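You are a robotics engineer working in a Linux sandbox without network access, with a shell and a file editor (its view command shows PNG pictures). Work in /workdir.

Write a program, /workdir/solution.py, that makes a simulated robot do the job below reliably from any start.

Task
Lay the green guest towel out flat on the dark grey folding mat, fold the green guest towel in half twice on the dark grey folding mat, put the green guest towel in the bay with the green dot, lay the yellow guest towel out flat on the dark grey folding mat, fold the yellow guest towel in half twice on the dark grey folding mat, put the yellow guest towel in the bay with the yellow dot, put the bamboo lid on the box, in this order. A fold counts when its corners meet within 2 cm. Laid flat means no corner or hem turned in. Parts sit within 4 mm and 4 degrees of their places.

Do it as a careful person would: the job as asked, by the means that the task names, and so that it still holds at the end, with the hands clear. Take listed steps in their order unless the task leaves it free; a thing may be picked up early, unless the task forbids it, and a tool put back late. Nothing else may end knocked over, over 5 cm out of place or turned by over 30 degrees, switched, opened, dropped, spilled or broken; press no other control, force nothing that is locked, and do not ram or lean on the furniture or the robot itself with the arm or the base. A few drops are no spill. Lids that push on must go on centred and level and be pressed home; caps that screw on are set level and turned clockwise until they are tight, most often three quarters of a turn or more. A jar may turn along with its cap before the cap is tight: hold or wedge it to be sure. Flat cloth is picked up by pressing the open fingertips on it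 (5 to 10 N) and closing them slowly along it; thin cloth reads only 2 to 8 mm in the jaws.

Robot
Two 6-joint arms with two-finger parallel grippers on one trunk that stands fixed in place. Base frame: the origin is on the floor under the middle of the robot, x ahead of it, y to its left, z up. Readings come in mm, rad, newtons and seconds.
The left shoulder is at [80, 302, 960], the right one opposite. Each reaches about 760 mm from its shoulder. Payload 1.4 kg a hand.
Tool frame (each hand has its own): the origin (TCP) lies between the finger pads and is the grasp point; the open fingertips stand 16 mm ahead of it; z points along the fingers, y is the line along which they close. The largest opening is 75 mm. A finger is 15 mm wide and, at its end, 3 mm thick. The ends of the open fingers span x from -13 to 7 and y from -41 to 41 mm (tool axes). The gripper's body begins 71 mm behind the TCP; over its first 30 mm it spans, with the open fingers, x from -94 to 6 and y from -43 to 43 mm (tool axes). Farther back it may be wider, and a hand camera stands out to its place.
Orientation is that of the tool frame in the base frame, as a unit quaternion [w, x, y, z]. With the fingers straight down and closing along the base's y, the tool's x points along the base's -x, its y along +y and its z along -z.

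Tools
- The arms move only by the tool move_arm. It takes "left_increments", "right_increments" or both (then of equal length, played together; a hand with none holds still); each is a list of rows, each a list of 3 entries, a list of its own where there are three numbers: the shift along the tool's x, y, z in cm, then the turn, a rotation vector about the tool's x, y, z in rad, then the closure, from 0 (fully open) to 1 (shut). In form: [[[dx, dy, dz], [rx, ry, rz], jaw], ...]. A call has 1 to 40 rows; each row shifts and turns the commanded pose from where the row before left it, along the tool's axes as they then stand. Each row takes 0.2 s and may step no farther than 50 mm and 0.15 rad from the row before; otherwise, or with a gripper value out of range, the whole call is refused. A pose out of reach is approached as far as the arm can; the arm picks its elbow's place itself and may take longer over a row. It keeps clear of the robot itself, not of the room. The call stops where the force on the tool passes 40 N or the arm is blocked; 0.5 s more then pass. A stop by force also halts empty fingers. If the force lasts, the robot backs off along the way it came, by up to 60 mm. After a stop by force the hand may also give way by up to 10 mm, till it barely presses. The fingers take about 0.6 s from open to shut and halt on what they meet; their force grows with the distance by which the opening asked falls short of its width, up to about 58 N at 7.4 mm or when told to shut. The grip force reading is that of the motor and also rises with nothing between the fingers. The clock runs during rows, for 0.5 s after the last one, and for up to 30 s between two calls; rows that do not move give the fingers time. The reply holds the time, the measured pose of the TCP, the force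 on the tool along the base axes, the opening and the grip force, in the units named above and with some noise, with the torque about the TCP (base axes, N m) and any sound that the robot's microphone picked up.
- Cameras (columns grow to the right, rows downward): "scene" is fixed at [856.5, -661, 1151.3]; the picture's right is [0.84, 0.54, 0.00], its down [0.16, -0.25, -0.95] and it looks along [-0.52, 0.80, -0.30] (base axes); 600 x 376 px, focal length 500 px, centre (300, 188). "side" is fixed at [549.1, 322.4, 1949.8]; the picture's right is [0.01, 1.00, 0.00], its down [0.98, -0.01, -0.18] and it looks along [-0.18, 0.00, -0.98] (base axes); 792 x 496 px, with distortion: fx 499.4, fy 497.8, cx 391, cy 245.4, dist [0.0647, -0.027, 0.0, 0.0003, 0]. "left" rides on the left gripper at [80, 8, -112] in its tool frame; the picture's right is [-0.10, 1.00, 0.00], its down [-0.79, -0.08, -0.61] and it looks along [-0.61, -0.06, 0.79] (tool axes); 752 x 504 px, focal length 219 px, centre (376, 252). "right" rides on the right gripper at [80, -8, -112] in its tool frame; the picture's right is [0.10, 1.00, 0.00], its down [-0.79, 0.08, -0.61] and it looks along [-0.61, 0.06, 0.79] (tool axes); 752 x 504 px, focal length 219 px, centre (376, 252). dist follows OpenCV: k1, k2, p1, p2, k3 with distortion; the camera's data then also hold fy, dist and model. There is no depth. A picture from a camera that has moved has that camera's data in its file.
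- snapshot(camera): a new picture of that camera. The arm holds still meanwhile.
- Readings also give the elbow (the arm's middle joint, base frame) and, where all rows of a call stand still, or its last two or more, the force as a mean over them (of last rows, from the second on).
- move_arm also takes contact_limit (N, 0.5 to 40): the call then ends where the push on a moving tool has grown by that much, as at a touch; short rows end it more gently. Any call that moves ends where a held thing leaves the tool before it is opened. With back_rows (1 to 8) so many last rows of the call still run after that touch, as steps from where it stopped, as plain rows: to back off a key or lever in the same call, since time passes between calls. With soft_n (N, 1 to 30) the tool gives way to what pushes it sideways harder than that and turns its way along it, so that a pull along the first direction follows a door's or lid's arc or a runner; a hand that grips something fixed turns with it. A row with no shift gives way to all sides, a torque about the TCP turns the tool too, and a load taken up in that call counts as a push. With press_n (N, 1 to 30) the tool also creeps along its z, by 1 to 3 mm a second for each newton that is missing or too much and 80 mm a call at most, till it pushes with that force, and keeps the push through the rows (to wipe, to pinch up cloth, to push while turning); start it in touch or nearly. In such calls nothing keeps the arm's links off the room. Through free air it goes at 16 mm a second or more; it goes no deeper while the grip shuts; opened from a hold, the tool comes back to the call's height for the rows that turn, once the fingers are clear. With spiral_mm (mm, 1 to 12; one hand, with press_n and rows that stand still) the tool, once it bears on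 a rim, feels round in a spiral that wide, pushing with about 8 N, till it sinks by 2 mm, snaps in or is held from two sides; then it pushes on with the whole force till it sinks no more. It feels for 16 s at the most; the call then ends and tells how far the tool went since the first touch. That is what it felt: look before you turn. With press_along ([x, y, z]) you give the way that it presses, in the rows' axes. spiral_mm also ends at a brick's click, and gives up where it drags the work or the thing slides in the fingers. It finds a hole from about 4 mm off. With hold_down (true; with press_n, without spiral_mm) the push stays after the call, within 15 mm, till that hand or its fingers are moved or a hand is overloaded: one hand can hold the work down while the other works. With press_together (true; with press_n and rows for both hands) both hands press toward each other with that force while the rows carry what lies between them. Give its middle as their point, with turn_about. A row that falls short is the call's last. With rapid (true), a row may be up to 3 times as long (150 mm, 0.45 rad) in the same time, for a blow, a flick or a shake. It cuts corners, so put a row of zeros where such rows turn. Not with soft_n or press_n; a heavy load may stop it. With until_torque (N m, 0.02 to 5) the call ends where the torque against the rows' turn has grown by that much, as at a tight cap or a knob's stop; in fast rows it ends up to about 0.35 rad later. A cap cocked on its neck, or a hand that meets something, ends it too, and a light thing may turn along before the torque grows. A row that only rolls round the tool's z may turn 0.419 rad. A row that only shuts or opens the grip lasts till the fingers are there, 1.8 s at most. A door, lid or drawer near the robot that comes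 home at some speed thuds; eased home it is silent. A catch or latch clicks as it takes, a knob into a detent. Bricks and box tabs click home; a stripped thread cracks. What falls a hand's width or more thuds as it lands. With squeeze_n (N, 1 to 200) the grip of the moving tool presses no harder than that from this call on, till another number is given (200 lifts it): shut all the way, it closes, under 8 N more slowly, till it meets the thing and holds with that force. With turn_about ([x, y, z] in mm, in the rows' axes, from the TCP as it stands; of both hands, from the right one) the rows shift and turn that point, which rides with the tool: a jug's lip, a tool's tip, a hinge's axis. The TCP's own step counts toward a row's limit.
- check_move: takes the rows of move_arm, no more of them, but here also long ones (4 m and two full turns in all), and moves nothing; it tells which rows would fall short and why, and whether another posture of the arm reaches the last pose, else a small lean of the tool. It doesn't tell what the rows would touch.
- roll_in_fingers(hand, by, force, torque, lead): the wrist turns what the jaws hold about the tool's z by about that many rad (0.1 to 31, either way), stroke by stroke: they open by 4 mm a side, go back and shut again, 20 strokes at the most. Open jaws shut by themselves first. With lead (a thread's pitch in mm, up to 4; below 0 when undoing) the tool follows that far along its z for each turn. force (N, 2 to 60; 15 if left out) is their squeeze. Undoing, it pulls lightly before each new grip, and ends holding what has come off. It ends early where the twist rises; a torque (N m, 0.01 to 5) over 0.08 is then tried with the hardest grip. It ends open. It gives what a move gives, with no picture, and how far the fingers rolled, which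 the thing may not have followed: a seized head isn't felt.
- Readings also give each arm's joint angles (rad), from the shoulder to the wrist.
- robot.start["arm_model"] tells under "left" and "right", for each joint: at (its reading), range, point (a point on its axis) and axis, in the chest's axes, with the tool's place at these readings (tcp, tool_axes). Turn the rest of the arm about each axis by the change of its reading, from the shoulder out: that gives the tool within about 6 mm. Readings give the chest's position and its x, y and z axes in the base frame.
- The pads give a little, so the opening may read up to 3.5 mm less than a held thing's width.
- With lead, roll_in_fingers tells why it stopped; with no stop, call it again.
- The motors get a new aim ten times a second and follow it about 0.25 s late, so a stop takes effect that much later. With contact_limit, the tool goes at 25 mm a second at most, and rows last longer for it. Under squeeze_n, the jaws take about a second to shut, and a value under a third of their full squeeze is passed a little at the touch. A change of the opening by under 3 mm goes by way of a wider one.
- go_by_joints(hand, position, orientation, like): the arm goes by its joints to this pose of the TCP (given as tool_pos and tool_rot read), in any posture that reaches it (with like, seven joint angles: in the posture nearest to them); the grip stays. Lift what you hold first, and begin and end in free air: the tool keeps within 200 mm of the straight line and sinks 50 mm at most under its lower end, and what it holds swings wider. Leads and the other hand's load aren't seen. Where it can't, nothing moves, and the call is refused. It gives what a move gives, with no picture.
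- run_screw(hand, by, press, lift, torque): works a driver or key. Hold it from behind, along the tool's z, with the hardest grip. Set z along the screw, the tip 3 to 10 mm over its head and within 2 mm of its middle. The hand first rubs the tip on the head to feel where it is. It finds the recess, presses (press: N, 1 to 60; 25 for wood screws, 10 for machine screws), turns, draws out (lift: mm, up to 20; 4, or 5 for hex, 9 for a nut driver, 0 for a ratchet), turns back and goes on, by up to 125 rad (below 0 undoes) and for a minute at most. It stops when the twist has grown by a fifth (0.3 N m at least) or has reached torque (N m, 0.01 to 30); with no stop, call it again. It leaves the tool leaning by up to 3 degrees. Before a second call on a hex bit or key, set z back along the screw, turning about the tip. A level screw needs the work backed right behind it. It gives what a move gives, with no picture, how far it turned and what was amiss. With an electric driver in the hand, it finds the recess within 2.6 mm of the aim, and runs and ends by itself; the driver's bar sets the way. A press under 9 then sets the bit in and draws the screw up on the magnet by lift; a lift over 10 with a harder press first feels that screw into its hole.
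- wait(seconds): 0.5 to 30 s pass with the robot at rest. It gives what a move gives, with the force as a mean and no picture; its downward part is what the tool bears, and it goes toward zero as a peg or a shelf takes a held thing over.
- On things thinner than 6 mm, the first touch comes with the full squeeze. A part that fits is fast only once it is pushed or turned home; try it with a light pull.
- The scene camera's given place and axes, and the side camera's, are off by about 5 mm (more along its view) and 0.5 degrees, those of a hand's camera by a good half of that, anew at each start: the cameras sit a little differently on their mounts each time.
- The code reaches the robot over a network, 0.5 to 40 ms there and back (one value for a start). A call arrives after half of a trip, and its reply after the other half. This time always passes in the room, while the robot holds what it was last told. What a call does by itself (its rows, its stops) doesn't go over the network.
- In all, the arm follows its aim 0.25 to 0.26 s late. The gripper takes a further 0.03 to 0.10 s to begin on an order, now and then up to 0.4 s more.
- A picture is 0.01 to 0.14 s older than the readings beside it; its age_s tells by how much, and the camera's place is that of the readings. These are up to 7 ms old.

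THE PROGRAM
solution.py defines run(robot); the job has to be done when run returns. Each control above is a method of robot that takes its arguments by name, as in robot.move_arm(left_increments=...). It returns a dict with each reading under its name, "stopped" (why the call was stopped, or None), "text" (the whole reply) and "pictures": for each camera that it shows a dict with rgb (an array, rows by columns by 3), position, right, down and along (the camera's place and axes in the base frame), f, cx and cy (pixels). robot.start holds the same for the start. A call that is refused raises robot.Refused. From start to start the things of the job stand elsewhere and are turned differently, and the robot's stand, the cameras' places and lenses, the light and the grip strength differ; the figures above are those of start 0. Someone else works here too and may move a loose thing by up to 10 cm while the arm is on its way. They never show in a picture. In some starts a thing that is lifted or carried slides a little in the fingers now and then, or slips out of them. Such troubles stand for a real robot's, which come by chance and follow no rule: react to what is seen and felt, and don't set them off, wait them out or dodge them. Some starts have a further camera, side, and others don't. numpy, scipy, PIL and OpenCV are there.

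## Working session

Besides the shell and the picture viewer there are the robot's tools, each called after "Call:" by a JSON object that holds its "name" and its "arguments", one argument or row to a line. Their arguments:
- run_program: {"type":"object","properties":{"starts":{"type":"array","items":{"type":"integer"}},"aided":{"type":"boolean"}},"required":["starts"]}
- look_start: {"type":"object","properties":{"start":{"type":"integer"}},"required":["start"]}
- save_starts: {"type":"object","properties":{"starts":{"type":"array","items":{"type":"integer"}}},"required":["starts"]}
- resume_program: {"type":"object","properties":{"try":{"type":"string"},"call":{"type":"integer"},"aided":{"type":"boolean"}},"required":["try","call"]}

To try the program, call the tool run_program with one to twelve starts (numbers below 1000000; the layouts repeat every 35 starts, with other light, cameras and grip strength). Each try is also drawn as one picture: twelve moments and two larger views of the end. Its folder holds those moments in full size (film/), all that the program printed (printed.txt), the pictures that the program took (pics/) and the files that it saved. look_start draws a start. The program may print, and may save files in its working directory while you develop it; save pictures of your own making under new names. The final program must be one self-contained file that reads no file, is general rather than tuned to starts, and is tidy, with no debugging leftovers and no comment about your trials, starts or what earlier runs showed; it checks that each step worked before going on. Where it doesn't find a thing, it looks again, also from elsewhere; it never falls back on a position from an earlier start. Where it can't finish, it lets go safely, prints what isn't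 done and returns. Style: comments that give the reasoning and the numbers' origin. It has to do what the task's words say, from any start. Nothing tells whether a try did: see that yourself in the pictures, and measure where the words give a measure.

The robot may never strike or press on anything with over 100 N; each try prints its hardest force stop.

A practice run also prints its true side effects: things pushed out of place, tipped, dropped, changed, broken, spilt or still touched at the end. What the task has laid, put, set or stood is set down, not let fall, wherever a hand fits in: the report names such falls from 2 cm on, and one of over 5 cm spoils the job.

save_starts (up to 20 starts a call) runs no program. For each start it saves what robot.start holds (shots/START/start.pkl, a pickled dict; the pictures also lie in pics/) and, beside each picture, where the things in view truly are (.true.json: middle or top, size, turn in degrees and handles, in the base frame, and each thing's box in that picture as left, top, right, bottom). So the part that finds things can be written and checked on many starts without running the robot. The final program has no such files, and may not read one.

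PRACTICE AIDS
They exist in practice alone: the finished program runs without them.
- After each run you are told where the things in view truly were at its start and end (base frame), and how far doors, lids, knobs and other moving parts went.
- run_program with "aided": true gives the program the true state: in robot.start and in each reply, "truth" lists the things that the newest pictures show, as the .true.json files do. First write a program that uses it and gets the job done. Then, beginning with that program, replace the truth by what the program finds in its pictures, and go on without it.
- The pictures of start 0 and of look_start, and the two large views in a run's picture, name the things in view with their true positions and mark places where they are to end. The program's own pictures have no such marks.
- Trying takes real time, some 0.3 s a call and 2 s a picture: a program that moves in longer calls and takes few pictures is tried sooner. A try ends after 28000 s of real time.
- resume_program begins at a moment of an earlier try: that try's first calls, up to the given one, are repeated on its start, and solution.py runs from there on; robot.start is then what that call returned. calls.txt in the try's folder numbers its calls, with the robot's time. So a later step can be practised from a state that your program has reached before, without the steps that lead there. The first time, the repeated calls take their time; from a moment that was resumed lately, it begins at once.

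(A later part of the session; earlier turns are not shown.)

```bash
cd /workdir; cat src/h_fold.py src/i_pack.py src/j_job.py dev.py ex2.py
```

```text
# ---------------------------------------------------------------------------------------------
# Folding
# ---------------------------------------------------------------------------------------------

# A towel lifted along its middle line hangs in two equal halves, and is folded once it is laid down on
# one of them. Rows: how far short of the crest's place, the fingertips' height, the hand's roll. The long
# drag keeps the hems from curling under, and the roll turns the pinch the way the crest will lie.
FOLD_PATH = ((205, 130, 0.2), (175, 106, 0.3), (125, 86, 0.45), (75, 56, 0.7), (35, 28, 0.9), (0, 18, 0.9))
FIRST_BIAS = 6.0
SECOND_BIAS = 3.0
SECOND_DEPTH = 50.0


class Folder(Spreader):
    """Folds a flat towel in half twice."""

    def double_over(self, stands, crest, way, swing, **pinching):
        """Lift the cloth at the stands, turn it by swing and draw it along way until its crest lies at crest,
        or as near to that as the rolled hands have room. Returns where the folded towel lies."""
        middle = np.mean([spot for spot, _ in stands.values()], 0)
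        turn = rot(UP * swing)

        def laying(arm, crest, short, height, roll):
            spot, R = stands[arm]
            R = tipped(turn @ R, -way, roll)
            return Way(touching(crest - short * way + turn @ (spot - middle), R, height), R)

        def has_room(crest):
            return all(can_stand(arm, end.p - back * end.R[:, 2], end.R, self.blocks, OPEN)
                       for arm in stands for end in [laying(arm, crest, *FOLD_PATH[-1])] for back in (0, 35))

        shifts = [short * -way + beside * np.cross(UP, way) for short in range(0, 131, 10) for beside in range(-90, 91, 10)]
        crest = next(filter(has_room, crest + sorted(shifts, key=np.linalg.norm)), None)
        if crest is None:
            raise Trouble("no room to lay the fold down")
        self.pinch(stands, exact=True, **pinching)
        self.note("pinched", stands)
        self.move({arm: [Way(touching(spot, R, 125), R)] + [laying(arm, crest, *row) for row in FOLD_PATH]
                   for arm, (spot, R) in stands.items()}, step=25)
        self.check_hold(stands)
        self.release(stands, 35)
        return crest - TOWEL / 4 * way

    def first_fold(self, colour, tips):
        """Each hand takes the middle of a side; the crest is laid toward the robot. Returns the strip, x to its hems."""
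        middles = (tips + np.roll(tips, -1, 0)) / 2
        options = []
        for k in range(4):
            across = unit(middles[k] - middles[k - 2])
            ahead = np.cross(across, UP)
            stands = {}
            for arm, edge in zip(self.arms, (middles[k], middles[k - 2])):
                spot, yaw = edge - 22 * arm.side * across + FIRST_BIAS * ahead, bearing(-arm.side * across)
                lean = level_lean(arm, spot, yaw, self.blocks, PINCH_WIDTH, 0.3)
                if lean is not None:
                    stands[arm] = spot, facing(yaw, lean)
            if len(stands) == 2 and arms_gap(*(arm_balls(arm, touching(*stand), stand[1]) for arm, stand in stands.items())) > 0:
                options.append((wrap(self.work.yaw - bearing(ahead)), stands))
        if not options:
            raise Trouble("the hands do not reach the towel's sides")
        swing, stands = min(options, key=lambda option: abs(option[0]))
        way = -heading(self.work.yaw)
        crest = self.work.p + 100 * way
        while crest[0] < 375:       # the rolled hands need this much room behind them
            crest = crest - 5 * way
        self.places[colour] = self.double_over(stands, crest, way, swing)
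        shape = self.towel(colour, close=True)
        strip, excess = shape.rectangle(self.work.yaw)
        self.note("folded", colour, 1, shape, strip, excess)
        if abs(strip.half[0] * 2 - TOWEL / 2) > 25 or abs(strip.half[1] * 2 - TOWEL) > 25:
            raise Trouble("the first fold is not even")
        return strip

    def second_fold(self, colour, strip):
        """One hand takes the strip's middle and lays it toward its own side. Returns the stack, x to its first hems."""
        for arm in self.arms:
            spot = strip.point(strip.half[0] - SECOND_DEPTH, -SECOND_BIAS * arm.side)
            lean = level_lean(arm, spot, strip.yaw, self.blocks, 65)
            if lean is not None:
                break
        else:
            raise Trouble("no hand reaches the strip's middle")
        way = arm.side * heading(self.work.yaw + np.pi / 2)
        self.places[colour] = self.double_over({arm: (spot, facing(strip.yaw, lean))}, spot + 100 * way, way,
                                               wrap(self.work.yaw - strip.yaw), width=65, push=8, height=3)
        shape = self.towel(colour, close=True)
        stack, excess = shape.rectangle(self.work.yaw)
        self.note("folded", colour, 2, shape, stack, excess)
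        if np.abs(stack.half * 2 - TOWEL / 2).max() > 30:
            raise Trouble("the second fold is not even")
        return stack


# ---------------------------------------------------------------------------------------------
# Box and lid
# ---------------------------------------------------------------------------------------------

def walls(box):
    """The box's sides and its divider."""
    long, short = CASE
    return ([Block(box.point(0, y * (short - WALL / 2)), box.yaw, (long, WALL / 2), BOX_TOP) for y in (-1, 1)]
            + [Block(box.point(x * (long - WALL / 2), 0), box.yaw, (WALL / 2, short), BOX_TOP) for x in (-1, 0, 1)])


class Packer(Folder):
    """Puts folded towels into the box, and the lid on it."""

    @contextlib.contextmanager
    def among(self, blocks):
        """Keep clear of these blocks only, for a while."""
        self.blocks = blocks
        try:
            yield
        finally:
            self.blocks = [self.box, self.lid]

    def bay(self, colour):
        return self.box.point(-BAY if colour == "green" else BAY, 0)

    def find_box_again(self):
        views = self.survey(self.box.p)
        guess = find_case(views, Block(self.box.p, self.box.yaw, (330, 300), TABLE), TABLE + 35, [self.lid])[0]
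        self.set_box(views, guess, 10)

    def stow(self, colour, stack):
        """Pinch the stack's middle, so that it hangs evenly, and spread it on the floor of its bay."""
        bay = self.bay(colour)
        options = []
        for arm in self.arms:
            takes = [(yaw, level_lean(arm, stack.p, yaw, self.blocks, OPEN, 0, 10)) for yaw in stack.yaw + vec(1, 3) * np.pi / 2]
            puts = [(yaw, level_lean(arm, bay, yaw, walls(self.box), OPEN, lean, 18))
                    for yaw in self.box.yaw + np.arange(4) * np.pi / 2 for _, lean in takes if lean is not None]
            options += [(abs(take[1]) + 2 * abs(take[1] - put[1]) + 0.1 * abs(wrap(take[0] - put[0])), arm, facing(*take), facing(*put))
                        for take in takes for put in puts if None not in take + put and abs(wrap(take[0] - put[0])) < 2]
        if not options:
            raise Trouble("no hand reaches both the folded towel and its bay")
        cost, arm, take, put = min(options, key=lambda option: option[0])
        self.note('stow', cost, take[:, 2], put[:, 2])
        self.pinch({arm: (stack.p, take)}, OPEN, height=10, push=9)
        # The stack hangs some 60 mm below the fingertips, and has to clear the rim.
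        self.move({arm: [Way(touching(stack.p, take, 135)), Way(touching(bay, put, 135), put)]}, step=30, rest=1)
        self.check_hold([arm])
        self.look(arm)
        self.note("over bay", colour)
        with self.among(walls(self.box)):
            self.settle([arm], 2.0)
            self.move({arm: Way(touching(bay, put, 22))}, step=15)
            self.move({arm: Way(touching(bay, put, 20), width=OPEN, push=2)}, rows=5, rest=1)
            self.move({arm: [Way(arm.goal[0] - 30 * put[:, 2], push=0), Way(touching(bay, put, 135))]}, step=25)
        self.survey(bay, close=True)
        self.note("stowed", colour)

    def find_lid(self, arm, lid, rise=0.0):
        """Look at the lid from above and from the side; rise is the height of what it lies on."""
        views = []
        for x, y, z, yaw, lean in ((-20, 90 * arm.side, 230, -0.8 * arm.side, 0.3), (10, 0, 200, 0, 0.25)):
            p = arm.nearer(lid.point(x, y, z + rise), 0.6)
            self.reach({arm: Way(p, arm.downward(p, self.work.yaw + yaw, lean), OPEN)})
            views.append(self.look(arm))
        top = TABLE + rise + PLUG + PLATE
        area = Block(lid.p, lid.yaw, (320, 240), TABLE)
        guess, score = find_case(views, area, top, [] if rise else [self.box])
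        found, doubt = refine_case(views, guess, top - PLATE, 6)
        self.note("lid", found, score, doubt)
        if score < 0.5:
            raise Trouble("the lid was not found")
        return found

    def knob_stands(self, arm, lid, rise=0.0):
        """The hand's poses on the knob, in the lid's frame, that it can reach there: fingertips 5 mm over the plate."""
        poses = []
        for lean in np.arange(-0.3, 0.76, 0.075):
            for turn in (0, np.pi):
                R = facing(turn, lean)
                p = UP * (PLUG + PLATE + 5) - TIP * R[:, 2] + 3 * R[:, 0]
                if all(can_stand(arm, lid.point(*p) + UP * (rise + up), lid.R @ R, [], 45) for up in (0, 45)):
                    poses.append((round(lean, 3), p, R))
        return poses

    def move_lid(self, arm, target, rise):
        """Carry the lid by its knob to target, which is rise over the table."""
        start = self.lid
        options = [(abs(lean - 0.1), p, R, goal) for lean, p, R in self.knob_stands(arm, start)
                   for goal in (target, Block(target.p, target.yaw + np.pi, CASE, target.top))
                   if any(np.allclose(R, other) for _, _, other in self.knob_stands(arm, goal, rise))]
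        if not options:
            return False
        _, p, R, goal = min(options, key=lambda option: option[0])

        def holding(lid, height, **rest):
            return {arm: Way(lid.point(*p) + UP * height, lid.R @ R, **rest)}

        with self.among([]):
            self.reach(holding(start, 70, width=50))
            self.look(arm)
            self.move(holding(start, 25), step=25)
            self.settle([arm], 1.0)
            self.move(holding(start, 0), rows=3)
            self.settle([arm], 1.5)
            self.move({arm: Way(width=0)}, rest=1)
            self.note("knob", arm.width)
            if not 12 < arm.width < 28:
                raise Trouble("the knob is not in the fingers")
            self.move(holding(start, 45), step=15)
            self.note("lifted", arm)
            if rise:
                self.move(holding(start, rise + 35), step=15)
            self.move(holding(goal, rise + 35), step=20, rest=1)
            self.settle([arm], 1.0)
            self.look(arm)
            self.note("lifted", arm)
            self.move(holding(goal, rise + PLUG + 4), step=10)
            self.settle([arm], 0.7)
            self.note("lifted", arm)
            self.move(holding(goal, rise, push=15 if rise else 3), rows=5, rest=1)
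            self.note("lifted", arm)
            self.move({arm: Way(width=50, push=0)}, rest=1)
            self.move(holding(goal, rise + 70), step=25)
        self.lid = Block(goal.p, goal.yaw, CASE, TABLE + rise + PLUG + PLATE)
        self.blocks = [self.box, self.lid]
        return True

    def press_lid(self):
        """Press either end of the lid home with the fingertips. Returns how far each end stands over its seat."""
        heights = []
        for x in (-130, 130):
            spot = self.box.point(x, 0)
            arm = min(self.arms, key=lambda arm: dist(spot, arm.foot))
            R = arm.leaned(at(spot, BOX_TOP + 70), facing(arm.outward(spot), 0.1), 0.3)
            seated = BOX_TOP + PLATE - TABLE
            self.reach({arm: Way(touching(spot, R, seated + 55), R, 0)})
            self.look(arm)
            with self.among([]):
                self.move({arm: Way(touching(spot, R, seated + 15))}, step=25)
                self.move({arm: Way(touching(spot, R, seated), push=12)}, rows=4, rest=1)
                heights.append((arm.pose[0] + TIP * arm.pose[1][:, 2])[2] - TABLE - seated)
                self.move({arm: Way(touching(spot, R, seated + 55), push=0)}, rows=3)
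        self.note("pressed", *heights)
        return heights

    def put_lid_on(self):
        seat = BOX_TOP - TABLE - PLUG
        for _ in range(3):
            arm = min(self.arms, key=lambda arm: dist(self.lid.p, arm.foot) + 0.5 * dist(self.box.p, arm.foot))
            self.lid = self.find_lid(arm, self.lid)
            self.blocks = [self.box, self.lid]
            if self.move_lid(arm, self.box, seat):
                self.press_lid()
                self.find_lid(arm, self.lid, seat)
                return
            self.move_lid(arm, Block(self.work.p, self.work.yaw, CASE, TABLE), 0)


# ---------------------------------------------------------------------------------------------
# The job
# ---------------------------------------------------------------------------------------------

class Job(Packer):

    def do_towel(self, colour, waiting):
        """Flat, folded twice, into its bay; a fold that comes out uneven is begun again from the flat towel."""
        self.work = self.choose_work(self.places[waiting] if waiting else None)
        self.note("work", self.mat.local(self.work.p)[:2])
        for _ in range(2):
            try:
                if waiting:
                    self.make_room(waiting)
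                    waiting = None
                strip = self.first_fold(colour, self.lay_flat(colour))
                self.stow(colour, self.second_fold(colour, strip))
                return
            except Trouble as trouble:
                self.recover(trouble)
        raise Trouble(f"the {colour} towel is not folded and in its bay")
import time, pickle, glob, os
def load():
    src=''.join(open(f).read() for f in sorted(glob.glob('/workdir/src/*.py')))
    return src
import linecache; _s=load(); linecache.cache['src']=(len(_s),None,_s.splitlines(True),'src'); exec(compile(_s,'src','exec'),globals())
class Rec:
    """wraps the robot: logs calls, saves pictures with the truth"""
    def __init__(s,robot):
        s._r=robot; s.start=robot.start; s.Refused=robot.Refused; s.f=open('log.txt','w'); s.t0=time.time(); s.last=robot.start; s.truth={}; s.n=0; s.tag=''; s.shots=[]; s.quiet=False
        s._t(robot.start)
    def _t(s,r):
        for t in r.get('truth') or []: s.truth[t['name']]=t
    def T(s,name): return [t for n,t in s.truth.items() if name in n][0]
    def corners(s,c='green'): return np.array(s.T(c+' guest')['own_corners'])
    def log(s,*a): print('[%.0f/%.1f]'%(time.time()-s.t0,s.last['time']),*[np.round(x,1).tolist() if isinstance(x,np.ndarray) else (round(x,2) if isinstance(x,float) else x) for x in a],file=s.f,flush=True)
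    def tlog(s,c):
        t=s.T(c+' guest'); s.log('   truth',c,np.array(t['own_corners']).astype(int).tolist(),t['lies_open'],t['top_z'])
    def __getattr__(s,name):
        def f(**k):
            r=getattr(s._r,name)(**k); s._t(r); s.calls=getattr(s,'__dict__').get('calls',0)+1
            if name=='snapshot':
                c=k['camera']; P=r['pictures'][c]; s.n+=1; fn=f's{s.n:03d}_{s.tag}_{c}.png'
                cv2.imwrite(fn,np.asarray(P['rgb'])[...,::-1])
                s.shots.append(dict(file=fn,cam=c,call=s.calls,pic={a:b for a,b in P.items() if a!='rgb'},truth=list(s.truth.values()),r={a:b for a,b in s.last.items() if a not in('pictures','truth','text','arm_model')}))
                pickle.dump(s.shots,open('shots.pkl','wb'))
            elif 'time' in r:
                s.last=r
                odd=[l[:150] for l in r['text'].split('\n') if any(w in l for w in('short','sound','heard','stopped'))]
                if odd or not s.quiet:
                    s.log('#%d'%s.calls,*[x for h in HANDS if h+'_increments' in k for x in(h[0].upper(),len(k[h+'_increments']),np.array(r[h+'_tool_pos']).round().astype(int),'F',np.array(r.get(h+'_mean force',r[h+'_wrist_force'])),'w',r[h+'_grip_width'],r[h+'_grip_force'])],*odd)
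            return r
        return f
TOP=[c for c in (globals().get(n) for n in('Job','Packer','Folder','Spreader')) if c][0]
def startno(): return int(os.getcwd().split('start')[-1].split('_')[0])
def runno(): return int(os.getcwd().split('/')[-1][:3])
class Dev(TOP):
    def __init__(s,robot,state=None):
        s.rec=Rec(robot); s.rec.quiet=True; super().__init__(s.rec); s.log=s.rec.log; s.states={}; s.nshape=0; s.viewids=[]
        if state:
            run,call=state; S=pickle.load(open(glob.glob('/workdir/runs/%s/states.pkl'%run)[0],'rb')); d=S[max(k for k in S if k<=call)]
            s.rec.calls=call; s.rec.truth={**d['truth'],**s.rec.truth}
            for a,(e,i) in zip(s.arms,d['arms']): a.errors,a.information=e,i; a.resync(); a.jaw=1. if a.width<20 else a.jaw
            for k in('mat','work','box','lid'): setattr(s,k,Block(*d[k]))
            s.places=d['places']; s.blocks=[s.box,s.lid]
    def save(s):
        if s.lid:
            s.states[s.rec.calls]=dict(arms=[(a.errors,a.information) for a in s.arms],places=dict(s.places),truth=dict(s.rec.truth),**{k:(b.p,b.yaw,b.half,b.top) for k in('mat','work','box','lid') for b in [getattr(s,k)]})
            pickle.dump(s.states,open('states.pkl','wb'))
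    def look(s,arm):
        v=super().look(arm); s.rec.shots[-1]['fit']=(v.p,v.R,v.fits); pickle.dump(s.rec.shots,open('shots.pkl','wb')); s.viewids.append(s.rec.n); s.save(); return v
    def towel(s,c,**k):
        s.viewids=[]; s.colour=c; return super().towel(c,**k)
    def own(s,p):
        """truth -> the program's frame"""
        m=s.rec.T('folding mat'); return (np.array(p,float)-m['top'])@rot(UP*np.radians(m['yaw']+90))@s.mat.R.T+s.mat.p
    def tc(s,c): return s.own(s.rec.corners(c))
    def aided(s): return bool(s.rec.truth)
    def report(s):
        if not s.aided(): return
        m=s.rec.T('folding mat'); out=['mat',s.mat.p[:2]-m['top'][:2],np.degrees(s.mat.yaw)-m['yaw']-90,'work',s.mat.local(s.work.p)[:2],round(np.degrees(s.work.yaw-s.mat.yaw))]
        for n,b in(('towel box',s.box),('lid',s.lid)):
            t=s.rec.T(n); out+=[n,(b.p-s.own(t['centre']))[:2],wrap(np.degrees(b.yaw-s.mat.yaw)-t['yaw']+m['yaw'],180)]
        s.log(*out,'fits',[x['fit'][2] for x in s.rec.shots if 'fit' in x])
    def note(s,kind,*a):
        if kind=='shape':
            c,sh,tips=a; s.nshape+=1; s.colour=c; t=s.rec.T(c+' guest') if s.aided() else None
            C=s.tc(c) if t else np.zeros((0,3)); s.C=C
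            s.log('SHAPE',s.nshape,'#%d'%s.rec.calls,c,'area %.2f'%(sh.area/62500),'whole' if sh.whole else 'PART',*(['open',t['lies_open'],'top',int(t['top_z'])] if t else []),*(['sides',np.linalg.norm(tips-np.roll(tips,1,0),axis=1).astype(int),'diag',int(dist(tips[0],tips[2])),int(dist(tips[1],tips[3]))] if tips is not None else []))
            s.rec.f.flush(); s.shapes=getattr(s,'shapes',[])+[dict(n=s.nshape,colour=c,views=list(s.viewids),C=C,call=s.rec.calls,grips=[],truth=t)]; pickle.dump(s.shapes,open('shapes.pkl','wb'))
        elif kind=='choice':
            s.shapes[-1]['grips']=a[1]; s.shapes[-1].setdefault('tried',[]).append(a); pickle.dump(s.shapes,open('shapes.pkl','wb'))
            s.log('   choice',float(a[0]),*[('c' if k else 'h')+('%d:%d'%(d.argmin(),d.min()) if len(d) else '') for p,k in a[1] for d in [np.linalg.norm((s.C-p)[:,:2],axis=1)]])
        elif kind=='pinched':
            if s.aided():
                for x in a[0]: s.look(x)
                C=s.tc(s.colour); T=[x.pose[0]+TIP*x.pose[1][:,2] for x in a[0]]; y=[x.pose[1][:,1] for x in a[0]][0]; y=y*np.sign(y@(heading(s.work.yaw)+heading(s.work.yaw+np.pi/2))); m=np.mean(T,0)
                s.log('   pinched: corners along closing line',np.round((C-m)@y).astype(int),'miss',*[np.round(t-sp)[:2].astype(int) for t,(sp,_) in zip(T,a[0].values())])
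        elif kind=='folded':
            c,k,sh,b,ex=a; s.log('FOLD%d'%k,'#%d'%s.rec.calls,c,'size',b.half*2,'excess',ex,'area %.3f'%(sh.area/62500),'yaw',int(np.degrees(b.yaw-s.work.yaw))); s.rel(b.R[:,0],c,'F%d'%k)
            s.folds=getattr(s,'folds',[])+[dict(k=k,colour=c,views=list(s.viewids),C=s.tc(c) if s.aided() else None,call=s.rec.calls,block=(b.p,b.yaw,b.half),excess=ex)]; pickle.dump(s.folds,open('folds.pkl','wb'))
        elif kind in('stowed','over bay'):
            s.rel(s.box.R[:,0],a[0],kind+' #%d'%s.rec.calls)
            if s.aided() and kind=='stowed': s.log('   off bay',(s.own(s.rec.T(a[0]+' guest')['centre'])-s.bay(a[0]))[:2])
        elif kind=='lid':
            s.log('LID #%d'%s.rec.calls,'score',a[1],'doubt',a[2]); s.lidlog(a[0])
        elif kind=='lifted':
            s.hand_view(a[0]); s.log('   hand',a[0].pose[0],'F',a[0].force,'w',a[0].width); s.lidlog(s.box)
        else: s.log('  ',kind,*a)
    def lidlog(s,b):
        if s.aided():
            t=s.rec.T('lid'); x=s.rec.T('towel box'); m=s.rec.T('folding mat')
            s.log('   est-true',(b.p-s.own(t['centre']))[:2],wrap(np.degrees(b.yaw-s.mat.yaw)-t['yaw']+m['yaw'],180),'lid-box',np.subtract(t['centre'],x['centre'])[:2],wrap(t['yaw']-x['yaw'],180),'z',t['foot_top_z'],'tilt',t['tilt'],'box',np.subtract(x['centre'],m['top'])[:2])
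    def pinch(s,stands,*a,**k):
        try: super().pinch(stands,*a,**k)
        finally: s.log('   pinch',*[(x.name[0],x.width,s.reply[x.name+'_grip_force']) for x in stands])
    def rel(s,n,c='green',tag=''):
        if not s.aided(): return
        C=s.tc(c); e=np.cross(UP,n); D=C-C.mean(0); t=s.rec.T(c+' guest')
        s.log('  ',tag,'n',np.round(D@n).astype(int),'e',np.round(D@e).astype(int),'z',C[:,2].astype(int)-740,'xy',round(max(dist(a,b) for a in C for b in C)),'3d',round(max(np.linalg.norm(a-b) for a in C for b in C)),t['lies_open'],int(t['top_z']))
"""fold-2 experiments from a state after fold 1"""
from dev import *
class Ex(Dev):
    def begin(s,colour):
        s.colour=colour
        shape=s.towel(colour,close=True); s.strip=shape.rectangle(s.work.yaw)[0]
        s.N=s.strip.R[:,0]; s.E=s.strip.R[:,1]
        C=s.tc(colour); e=(C-C.mean(0))@s.E
        front=sorted([k for k in range(4) if e[k]>0],key=lambda k:-C[k,2]); rear=sorted([k for k in range(4) if e[k]<0],key=lambda k:C[k,2])
        s.order=front+rear; s.stage('strip',s.left,False); return s.strip
    def stage(s,tag,arm,shot=True,other=False):
        s.rec.tag=tag
        if shot: s.hand_view(arm)
        if other: s.hand_view(s.other(arm))
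        C=s.tc(s.colour)[s.order]; tip=arm.pose[0]+TIP*arm.pose[1][:,2]; D=C-tip; M=C-C.mean(0)
        s.log(tag.ljust(7),'tip',np.round([(tip-s.strip.p)@s.E,(tip-s.strip.p)@s.N,tip[2]-740]).astype(int),'w',arm.width,'e',np.round(D@s.E).astype(int),'n',np.round(D@s.N).astype(int),'z',C[:,2].astype(int)-740,'xy',round(max(dist(a,b) for a in C for b in C)))
    def crest(s,depth=35,bias=-3,width=65,push=8,path=FOLD_PATH,opening=35,trace=True,lift=125):
        arm=s.left; strip=s.strip; spot=strip.point(strip.half[0]-depth,-bias); way=s.E
        R=facing(strip.yaw,level_lean(arm,spot,strip.yaw,s.blocks,width))
        s.pinch({arm:(spot,R)},width,True,3,push); s.stage('pinched',arm)
        crest=spot+60*way
        ways=[Way(touching(spot,R,lift),R)]+[Way(touching(crest-short*way,T,h),T) for short,h,roll in path for T in [tipped(R,-way,roll)]]
        if trace:
            for k,w in enumerate(ways): s.move({arm:w},step=25); s.stage('p%d'%k,arm)
        else: s.move({arm:ways},step=25); s.stage('laid',arm)
        s.move({arm:Way(width=opening)},rest=1); s.stage('open',arm)
        s.move({arm:[Way(p:=arm.goal[0]-35*arm.goal[1][:,2]),Way(p+50*UP)]},step=30); s.stage('out',arm)
    def classic(s,depth=35,inset=30,width=56,roll=1.0,over=0,opening=40,last=30,push=8):
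        arm=s.left; strip=s.strip; way=s.E; s.blocks=[]
        spot=strip.point(strip.half[0]-depth,-strip.half[1]+inset)
        R=facing(strip.yaw,level_lean(arm,spot,strip.yaw,s.blocks,width))
        s.pinch({arm:(spot,R)},width,True,3,push); s.stage('pinched',arm)
        C=s.tc(s.colour)[s.order]; low=(C[0]-strip.p)@way
        end=strip.point(strip.half[0]-depth,low-inset-width/2-10+over)
        s.move({arm:[Way(touching(spot+(end-spot)*t,T,h),T) for t,h,r in((0.12,55,0.2),(0.35,80,0.55),(0.6,80,0.85),(0.85,55,1),(1,last,1)) for T in [tipped(R,-way,r*roll)]]},step=20); s.stage('laid',arm)
        s.move({arm:Way(width=opening)},rest=1); s.stage('open',arm)
        s.move({arm:Way(arm.goal[0]+30*way+15*UP,tipped(R,-way,roll*0.7))},step=10); pass
        s.move({arm:[Way(p:=arm.goal[0]+35*way+20*UP,tipped(R,-way,roll*0.4)),Way(p+40*UP,R)]},step=12,rest=2); pass
        s.rec.tag='end'; s.survey(s.strip.point(0,50),close=True); s.stage('end',arm,False)
```

```bash
cd /workdir; for s in 2 5 15 20; do echo "== $s"; grep -v "truth" runs/031_start$s/log.txt | cut -c1-190 | head -70; done 2>&1 | head -230
```

```text
== 2
[0/0.0] depth 63.0
[51/17.6] mat [5.0, -7.0] 0.0 work [0.0, 5.0] 0 towel box [-0.1, 1.5] 0.03 lid [-0.3, 2.1] 0.49 fits [203, 201, 140, 108, 140, 195, 99, 82, 191, 165]
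[51/17.6]    work [0.0, 85.0]
[94/37.8]    pinch ('r', 4.3, 55.3)
[125/47.4] SHAPE 1 #35 green area 0.46 whole open 0.44 top 792
[125/47.4]    choice 0.42 c2:31 c3:20
[168/61.5]    pinch ('l', 4.3, 35.2) ('r', 7.4, 9.2)
[194/67.0]    taut 181.12 215.0
[225/76.8] SHAPE 2 #50 green area 0.96 whole open 0.91 top 767 sides [255, 251, 245, 220] diag 346 341
[244/86.9] SHAPE 3 #58 green area 1.05 whole open 1.0 top 749 sides [257, 255, 250, 255] diag 359 360
[290/106.3]    pinch ('l', 4.0, 55.7) ('r', 7.8, 8.3)
[294/106.3]    pinched: corners along closing line [-116, -104, 101, 102] miss [0, -2] [-2, 0]
[330/118.3] FOLD1 #78 green size [128.5, 253.8] excess 2.75 area 0.527 yaw 0
[330/118.3]    F1 n [-4, -4, 2, 6] e [130, -127, -131, 127] z [7, 6, 13, 11] xy 261 3d 261 0.5 765
[361/131.8]    pinch ('l', 8.7, 35.4)
[362/131.8]    pinched: corners along closing line [105, -103, -107, 102] miss [-2, 0]
[394/142.3] FOLD2 #96 green size [142.1, 129.6] excess 4.82 area 0.294 yaw 0
[394/142.3]    F2 n [-8, -8, 11, 6] e [-5, -10, -1, 16] z [3, 16, 22, 3] xy 30 3d 33 0.28 773
[394/142.3]    stow 0.0 [0.0, 0.0, -1.0] [0.0, 0.0, -1.0]
[426/152.2]    pinch ('l', 14.9, 53.2)
[448/155.7]    over bay #103 n [-12, 5, 14, -7] e [-5, -12, 3, 14] z [108, 123, 121, 88] xy 28 3d 45 0.16 909
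[486/165.6]    stowed #110 n [-7, -6, 4, 8] e [-5, -11, 0, 16] z [9, 22, 27, 9] xy 30 3d 33 0.26 783
[486/165.6]    off bay [9.1, -0.5]
[486/165.6]    work [0.0, 5.0]
[497/171.1] SHAPE 4 #116 yellow area 0.28 PART open 0.33 top 801
[497/171.1]    choice 0.33 c2:39 c3:32
[551/187.2]    pinch ('l', 6.2, 35.6) ('r', 7.8, 11.6)
[585/194.0]    taut 130.43 164.49
[624/204.4] SHAPE 5 #131 yellow area 0.46 whole open 0.47 top 780
[624/204.4]    choice 0.1 c1:29 h0:35
[659/220.2]    pinch ('l', 4.7, 55.6) ('r', 10.5, 50.9)
[698/226.6]    taut 171.61 207.31
[737/237.7] SHAPE 6 #147 yellow area 0.51 whole open 0.49 top 770
[737/237.7]    choice 0.41 c1:38 c0:34
[743/243.1] #151 L 3 [283, 109, 766] F [0.0, 0.1, 1.1] w 54.9 0.0 R 3 [273, -87, 770] F [-0.8, 0.0, -0.3] w 54.6 0.3 stopped in row 3 (left hand): the force on the tool passed its limit at 4
[745/244.0]    pinch ('l', 54.9, 0.1) ('r', 54.6, 0.1)
[745/244.0]    trouble a move ended early: stopped in row 3 (left hand): the force on the tool passed its limit at 40 N (the readings are from after the stop); the commanded pose is now the 
[754/248.4] SHAPE 7 #157 yellow area 0.51 whole open 0.49 top 769
[754/248.4]    choice 0.22 c0:29 h1:35
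[757/250.9] #158 L 7 [302, 100, 831] F [-0.2, -0.9, -0.2] w 54.9 0.0 R 7 [268, -67, 847] F [-0.6, -1.9, 0.5] w 55.2 0.0 right hand out of reach, approached as far as the arm can: row 6 (row 
[759/251.9]    pinch ('l', 54.9, 0.0) ('r', 55.2, 0.1)
[759/251.9]    trouble a move ended early: out of reach
[765/255.7] SHAPE 8 #164 yellow area 0.51 whole open 0.49 top 769
[765/255.7]    choice 0.31 c1:39 c2:35
[772/260.6] #167 L 3 [283, 110, 765] F [-1.5, 0.3, 3.6] w 54.9 0.1 R 3 [269, -90, 764] F [-0.1, -0.9, 1.0] w 54.9 0.1 stopped in row 3 (left hand): the force on the tool passed its limit at 
[774/261.5]    pinch ('l', 54.9, 0.1) ('r', 54.9, 0.1)
[774/261.5]    trouble a move ended early: stopped in row 3 (left hand): the force on the tool passed its limit at 46 N (the readings are from after the stop); the commanded pose is now the 
[785/265.9] SHAPE 9 #173 yellow area 0.52 whole open 0.5 top 769
[785/265.9]    choice 0.24 c1:38 c2:34
[790/270.6] #176 L 3 [285, 108, 765] F [-0.5, 0.6, 0.0] w 55.2 0.1 R 3 [270, -91, 768] F [0.6, -0.2, 0.3] w 55.2 0.1 stopped in row 3 (left hand): the force on the tool passed its limit at 4
[793/271.6]    pinch ('l', 55.2, 0.0) ('r', 55.2, 0.0)
[793/271.6]    trouble a move ended early: stopped in row 3 (left hand): the force on the tool passed its limit at 40 N (the readings are from after the stop); the commanded pose is now the 
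[803/276.0] SHAPE 10 #182 yellow area 0.52 whole open 0.5 top 769
[803/276.0]    choice 0.29 c1:39 c2:35
[811/280.9] #185 L 3 [282, 110, 765] F [-2.3, 1.1, 5.5] w 55.2 0.0 R 3 [270, -90, 764] F [-0.2, 0.4, 1.7] w 54.9 0.0 stopped in row 3 (left hand): the force on the tool passed its limit at 4
[814/281.8]    pinch ('l', 55.2, 0.1) ('r', 54.9, 0.1)
[814/281.8]    trouble a move ended early: stopped in row 3 (left hand): the force on the tool passed its limit at 41 N (the readings are from after the stop); the commanded pose is now the 
[824/286.2] SHAPE 11 #191 yellow area 0.52 whole open 0.5 top 769
[824/286.2]    choice 0.28 c1:38 c2:34
[840/294.8] #197 L 8 [290, 110, 766] F [-10.6, 8.9, 29.7] w 9.0 0.7 R 8 [263, -79, 764] F [-0.9, -0.2, 12.7] w 8.1 10.1 stopped in row 5 (left hand): the force on the tool passed its limit a
[868/300.6]    closing a move ended early: stopped in row 5 (left hand): the force on the tool passed its limit at 40 N (the readings are from after the stop); the commanded pose is now the 
[883/303.2]    pinch ('l', 3.7, 55.4) ('r', 7.8, 9.7)
[914/309.2]    taut 208.91 235.0
[955/319.2] SHAPE 12 #211 yellow area 0.50 whole open 0.49 top 771
[955/319.2]    choice 0.29 c0:33 h1:37
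[984/328.3]    pinch ('l', 5.6, 39.3) ('r', 8.4, 45.2)
[1004/332.5]    taut 163.38 191.9
[1036/340.4]    trouble the yellow towel does not lie flat
[1043/344.4] SHAPE 13 #228 yellow area 0.48 whole open 0.46 top 769
[1043/344.4]    choice 0.21 c0:44 h1:37
== 5
[0/0.0] depth 63.0
[59/18.8] mat [9.0, -9.0] -1.5 work [0.0, 65.0] 0 towel box [-0.8, 1.0] 0.11 lid [0.6, 1.2] 0.32 fits [233, 238, 129, 141, 190, 172, 97, 124, 193, 239]
[59/18.8]    work [-0.0, 85.0]
[96/37.9]    pinch ('r', 8.1, 10.3)
[126/47.6] SHAPE 1 #33 green area 0.43 whole open 0.41 top 795
[126/47.6]    choice 0.17 c3:16 h2:82
[199/66.5]    pinch ('l', 4.5, 50.0) ('r', 7.5, 9.3)
[223/71.7]    taut 114.81 146.77
[259/81.9] SHAPE 2 #48 green area 0.96 whole open 0.9 top 771
[259/81.9]    choice 0.36 c3:31 c0:31
[262/85.9] #49 L 17 [534, 109, 852] F [-5.7, 2.9, 0.7] w 56.1 0.0 R 17 [333, 91, 850] F [-1.7, -3.6, 0.4] w 56.1 0.0 left hand out of reach, approached as far as the arm can: row 15 (row 15:
[264/87.3]    pinch ('l', 55.2, 0.0) ('r', 55.2, 0.1)
[264/87.3]    trouble a move ended early: out of reach
[266/89.0] #52 L 3 [534, 110, 850] F [1.5, -0.4, 0.4] w 55.2 0.1 R 3 [332, 91, 850] F [-0.4, 0.0, 0.0] w 55.2 0.0 left hand out of reach, approached as far as the arm can: row 1 (row 1: the 
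[273/93.5] SHAPE 3 #56 green area 0.95 whole open 0.9 top 771
[273/93.5]    choice 0.64 c3:31 c0:32
[312/108.6]    pinch ('l', 4.5, 48.5) ('r', 4.5, 48.7)
[340/114.8]    taut 178.52 215.0
[367/124.0] SHAPE 4 #72 green area 0.91 whole open 0.89 top 767
[367/124.0]    choice 0.33 c1:32 h2:72
[405/138.3]    pinch ('l', 8.1, 5.7) ('r', 4.5, 39.1)
[430/142.4]    taut 148.68 181.47
[474/152.5] SHAPE 5 #87 green area 0.81 whole open 0.78 top 763
[474/152.5]    choice 0.34 c0:33 c1:39
[476/155.0] #88 L 10 [476, 35, 900] F [0.0, 1.3, 1.1] w 59.7 0.1 R 10 [341, -39, 901] F [1.0, 0.5, 2.0] w 60.0 0.0 left hand out of reach, approached as far as the arm can: row 7 (row 7: the
[477/155.9]    pinch ('l', 54.6, 0.1) ('r', 54.9, 0.0)
[477/155.9]    trouble a move ended early: out of reach
[485/159.7] SHAPE 6 #94 green area 0.82 whole open 0.78 top 763
[485/159.7]    choice 0.67 c0:33 c1:38
[488/162.5] #95 L 9 [475, 48, 910] F [-1.9, 0.1, -0.5] w 59.7 0.0 R 9 [347, -33, 889] F [0.2, -0.7, 0.0] w 60.3 0.0 left hand out of reach, approached as far as the arm can: row 6 (row 6: th
[490/163.6]    pinch ('l', 54.6, 0.1) ('r', 55.2, 0.1)
[490/163.6]    trouble a move ended early: out of reach
[496/167.4] SHAPE 7 #101 green area 0.82 whole open 0.78 top 763
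[496/167.4]    choice 0.73 c0:32 c1:39
[500/170.3] #102 L 9 [477, 47, 908] F [-0.2, 1.0, -0.4] w 60.6 0.0 R 9 [348, -32, 890] F [-0.1, -0.2, -0.5] w 60.0 0.0 left hand out of reach, approached as far as the arm can: row 6 (row 6:
[501/171.4]    pinch ('l', 54.6, 0.1) ('r', 54.9, 0.1)
[501/171.4]    trouble a move ended early: out of reach
[507/175.2] SHAPE 8 #108 green area 0.82 whole open 0.78 top 763
[507/175.2]    choice 1.2 c0:32 c1:38
[510/177.7] #109 L 9 [479, 44, 906] F [0.8, 0.4, 0.2] w 60.0 0.0 R 9 [348, -34, 889] F [-1.7, -1.2, -0.6] w 59.7 0.1 left hand out of reach, approached as far as the arm can: row 6 (row 6: t
[511/178.6]    pinch ('l', 54.9, 0.2) ('r', 54.6, 0.0)
[511/178.6]    trouble a move ended early: out of reach
[517/182.4] SHAPE 9 #115 green area 0.82 whole open 0.78 top 763
[517/182.4]    choice 0.54 c1:38 h2:32
[546/191.8]    pinch ('l', 7.8, 41.2) ('r', 4.2, 53.4)
[566/196.0]    taut 125.52 156.71
[596/204.1]    trouble the green towel does not lie flat
[608/210.3]    trouble the towel clings to the right hand
[622/222.4] SHAPE 10 #143 green area 0.83 whole open 0.79 top 775
[622/222.4]    choice 0.45 c3:33 c0:34
[664/237.5]    pinch ('l', 3.9, 35.0) ('r', 4.2, 52.9)
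[686/243.1]    taut 212.49 235.0
[714/252.6] SHAPE 11 #159 green area 0.98 whole open 0.93 top 761 sides [243, 245, 258, 223] diag 332 354
[735/262.6] SHAPE 12 #167 green area 1.03 whole open 0.98 top 757
[735/262.6]    choice 0.51 c3:33 c0:36
[757/271.2]    pinch ('l', 3.9, 52.8) ('r', 4.5, 37.9)
[778/276.9]    taut 201.41 235.0
[809/286.4] SHAPE 13 #183 green area 0.92 whole open 0.89 top 771
[809/286.4]    choice 1.03 c1:34 c2:30
[844/300.1]    pinch ('l', 6.6, 34.8) ('r', 3.0, 53.4)
[867/306.4]    taut 202.3 235.0
[896/316.2] SHAPE 14 #199 green area 1.01 whole open 0.98 top 752 sides [258, 251, 251, 250] diag 357 358
[942/332.5]    pinch ('l', 4.2, 52.8) ('r', 6.6, 6.2)
[945/332.5]    pinched: corners along closing line [-105, 100, 104, -101] miss [0, 1] [-2, -2]
[985/344.1] FOLD1 #216 green size [128.8, 254.1] excess 5.51 area 0.531 yaw 0
[985/344.1]    F1 n [2, -1, 0, -1] e [-130, -128, 128, 129] z [4, 12, 9, 3] xy 259 3d 259 0.51 757
[1012/353.5]    pinch ('l', 8.1, 52.1)
[1013/353.5]    pinched: corners along closing line [-107, -105, 102, 102] miss [-2, 2]
[1054/363.8] FOLD2 #230 green size [135.0, 132.2] excess 6.2 area 0.288 yaw 0
[1054/363.8]    F2 n [0, -2, 6, -4] e [-12, -2, 24, -11] z [10, 18, 3, 3] xy 37 3d 37 0.27 775
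== 15
[0/0.0] depth 35.0
[46/17.9] mat [3.0, -5.0] 1.5 work [40.0, 45.0] 0 towel box [-1.0, 1.5] 0.07 lid [-0.3, 2.3] 0.04 fits [208, 206, 153, 125, 142, 170, 66, 87, 182, 176]
[47/17.9]    work [40.0, 85.0]
[80/31.1]    pinch ('r', 4.1, 58.2)
[120/40.8] SHAPE 1 #32 green area 0.44 whole open 0.44 top 793
[120/40.8]    choice 0.35 c2:34 c3:22
[161/55.6]    pinch ('l', 4.1, 58.0) ('r', 3.1, 46.3)
[189/62.9]    taut 226.47 255.0
[217/73.5] SHAPE 2 #49 green area 1.01 whole open 0.97 top 751 sides [255, 250, 245, 248] diag 356 350
[255/89.3]    pinch ('l', 7.5, 5.9) ('r', 7.5, 8.7)
[258/89.3]    pinched: corners along closing line [-103, -104, 101, 102] miss [-4, 0] [-3, -4]
[299/100.9] FOLD1 #66 green size [127.2, 253.5] excess 2.47 area 0.522 yaw 0
[299/100.9]    F1 n [1, -4, 1, 3] e [129, -129, -128, 129] z [7, 5, 11, 13] xy 257 3d 257 0.5 765
[334/114.9]    pinch ('l', 8.2, 41.2)
[335/114.9]    pinched: corners along closing line [98, -102, -96, 97] miss [-1, 2]
[369/125.1] FOLD2 #84 green size [134.4, 130.0] excess 5.83 area 0.281 yaw 10
[369/125.1]    F2 n [4, -17, 4, 10] e [3, -18, -2, 17] z [3, 15, 21, 3] xy 44 3d 45 0.28 772
[369/125.1]    stow 0.02 [0.0, 0.0, -1.0] [0.0, 0.0, -1.0]
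[401/134.6]    pinch ('l', 14.6, 53.6)
[424/138.4]    over bay #91 n [-11, 11, 11, -12] e [0, -11, 2, 10] z [102, 134, 125, 86] xy 31 3d 57 0.15 913
[458/148.1]    stowed #98 n [5, -13, 0, 9] e [3, -15, 0, 12] z [11, 17, 28, 9] xy 34 3d 35 0.28 776
[458/148.1]    off bay [1.0, -2.4]
[458/148.1]    work [40.0, 45.0]
[467/153.5] SHAPE 3 #104 yellow area 0.23 PART open 0.26 top 805
[467/153.5]    choice 0.02 c1:16
[523/168.1]    pinch ('r', 9.5, 53.5)
[584/180.1] SHAPE 4 #116 yellow area 0.33 whole open 0.32 top 794
[584/180.1]    choice 0.02 c0:37 h2:24
[584/180.1]    choice 0.01 c0:37
[616/190.8]    pinch ('r', 9.2, 57.1)
[699/207.7] SHAPE 5 #128 yellow area 0.35 whole open 0.34 top 799
[699/207.7]    choice 0.1 c0:23 h1:36
[735/219.9]    pinch ('l', 4.1, 38.4) ('r', 11.2, 56.5)
[776/226.5]    taut 137.55 164.29
[823/239.5] SHAPE 6 #148 yellow area 0.57 whole open 0.54 top 815
[823/239.5]    choice 0.46 c0:27 c3:33
[851/250.7]    pinch ('l', 3.1, 52.2) ('r', 4.1, 47.8)
[880/258.2]    taut 224.44 255.0
[908/267.3] SHAPE 7 #166 yellow area 0.99 whole open 0.96 top 754 sides [244, 244, 255, 251] diag 359 344
[928/277.0] SHAPE 8 #175 yellow area 1.02 whole open 0.98 top 751 sides [253, 246, 255, 255] diag 360 354
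[975/295.4]    pinch ('l', 7.5, 7.0) ('r', 4.4, 58.4)
[979/295.4]    pinched: corners along closing line [-104, 102, 94, -100] miss [-3, 0] [-1, -1]
[1020/306.9] FOLD1 #195 yellow size [128.2, 253.9] excess 5.29 area 0.528 yaw -2
[1020/306.9]    F1 n [-5, 2, 2, 2] e [130, 127, -130, -127] z [4, 8, 9, 3] xy 260 3d 260 0.5 764
[1049/316.5]    pinch ('l', 8.5, 44.2)
[1050/316.5]    pinched: corners along closing line [103, 95, -97, -94] miss [-3, 0]
[1085/326.7] FOLD2 #209 yellow size [131.3, 129.2] excess 5.7 area 0.271 yaw 14
[1085/326.7]    F2 n [6, 4, 0, -10] e [-5, 13, 0, -9] z [3, 3, 19, 13] xy 26 3d 28 0.27 773
[1085/326.7]    stow 0.03 [0.0, 0.0, -1.0] [0.0, 0.0, -1.0]
[1119/336.7]    pinch ('l', 12.9, 53.3)
[1141/340.2]    over bay #217 n [-3, 1, 2, 0] e [-11, 15, 2, -7] z [101, 85, 131, 129] xy 26 3d 49 0.16 918
[1175/350.0]    stowed #224 n [4, 12, -5, -12] e [-8, 17, -1, -7] z [9, 12, 24, 18] xy 33 3d 34 0.28 786
[1175/350.0]    off bay [2.0, -0.6]
[1184/356.0] LID #228 score 1.06 doubt 0.76
[1184/356.0]    est-true [-1.3, 1.6] -0.08 lid-box [9.0, -697.0] 1.0 z [740.0, 775.0] tilt 0 box [5.0, 360.0]
[1197/366.2]    knob 23.5
[1200/367.3]    hand [381.5, -384.2, 812.6] F [-1.7, 0.8, -3.0] w 23.5
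[1200/367.3]    est-true [-23.2, 695.2] -0.93 lid-box [4.0, -694.0] 1.0 z [774.0, 816.0] tilt 1 box [5.0, 360.0]
[1238/375.7]    hand [402.9, -4.0, 810.5] F [1.8, 0.4, -1.9] w 23.5
[1238/375.7]    est-true [-45.3, 316.5] 0.07 lid-box [36.0, -316.0] 0.0 z [775.0, 811.0] tilt 0 box [5.0, 360.0]
[1243/378.4]    hand [402.6, -4.2, 787.2] F [-1.5, -0.5, -2.6] w 23.5
[1243/378.4]    est-true [-45.3, 315.5] 0.07 lid-box [36.0, -315.0] 0.0 z [753.0, 788.0] tilt 0 box [5.0, 360.0]
[1246/380.2]    hand [402.4, -4.8, 773.9] F [-0.1, 0.2, 1.1] w 23.5
[1246/380.2]    est-true [-44.3, 316.5] 0.07 lid-box [35.0, -316.0] 0.0 z [740.0, 775.0] tilt 0 box [5.0, 360.0]
[1255/387.6] LID #260 score 0.83 doubt 0.82
[1255/387.6]    est-true [-1.6, 1.4] 0.18 lid-box [35.0, -316.0] 0.0 z [740.0, 775.0] tilt 0 box [5.0, 360.0]
[1265/394.9]    knob 23.8
[1267/396.0]    hand [397.2, -1.6, 809.1] F [3.3, -3.2, -2.9] w 23.8
[1267/396.0]    est-true [-41.2, 312.6] 0.07 lid-box [32.0, -312.0] 0.0 z [768.0, 813.0] tilt 2 box [5.0, 360.0]
[1280/402.6]    hand [357.8, 311.7, 858.2] F [-1.4, -1.2, -3.1] w 23.8
== 20
[0/0.0] depth 63.0
[60/18.9] mat [5.0, -3.0] 0.0 work [-40.0, 95.0] 0 towel box [0.1, 1.9] 0.03 lid [0.8, 0.7] -0.29 fits [239, 239, 107, 152, 181, 176, 100, 135, 202, 246]
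[60/18.9]    work [-40.0, 95.0]
[90/33.2]    pinch ('r', 3.9, 56.0)
[127/43.6] SHAPE 1 #33 green area 0.43 whole open 0.42 top 794
[127/43.6]    choice 0.39 c2:34 c3:21
[127/43.6]    choice 0.19 c3:21 h2:71
[127/43.6]    choice 0.19 c2:34 h3:58
[127/43.6]    choice 0.17 c3:21 h0:28
[127/43.6]    choice 0.09 c1:4 c2:34
[155/52.6]    pinch ('l', 10.9, 56.2) ('r', 3.9, 56.1)
[190/59.2]    taut 154.13 190.45
[230/69.1] SHAPE 2 #49 green area 0.60 whole open 0.58 top 785
[230/69.1]    choice 0.46 c2:35 c3:29
[233/72.0] #50 L 9 [537, -4, 864] F [-1.2, 0.2, 1.1] w 57.4 0.0 R 9 [380, -76, 862] F [0.1, -0.8, 0.5] w 58.0 0.1 right hand out of reach, approached as far as the arm can: row 7 (row 7: the
[235/73.5]    pinch ('l', 55.2, 0.2) ('r', 54.9, 0.0)
```

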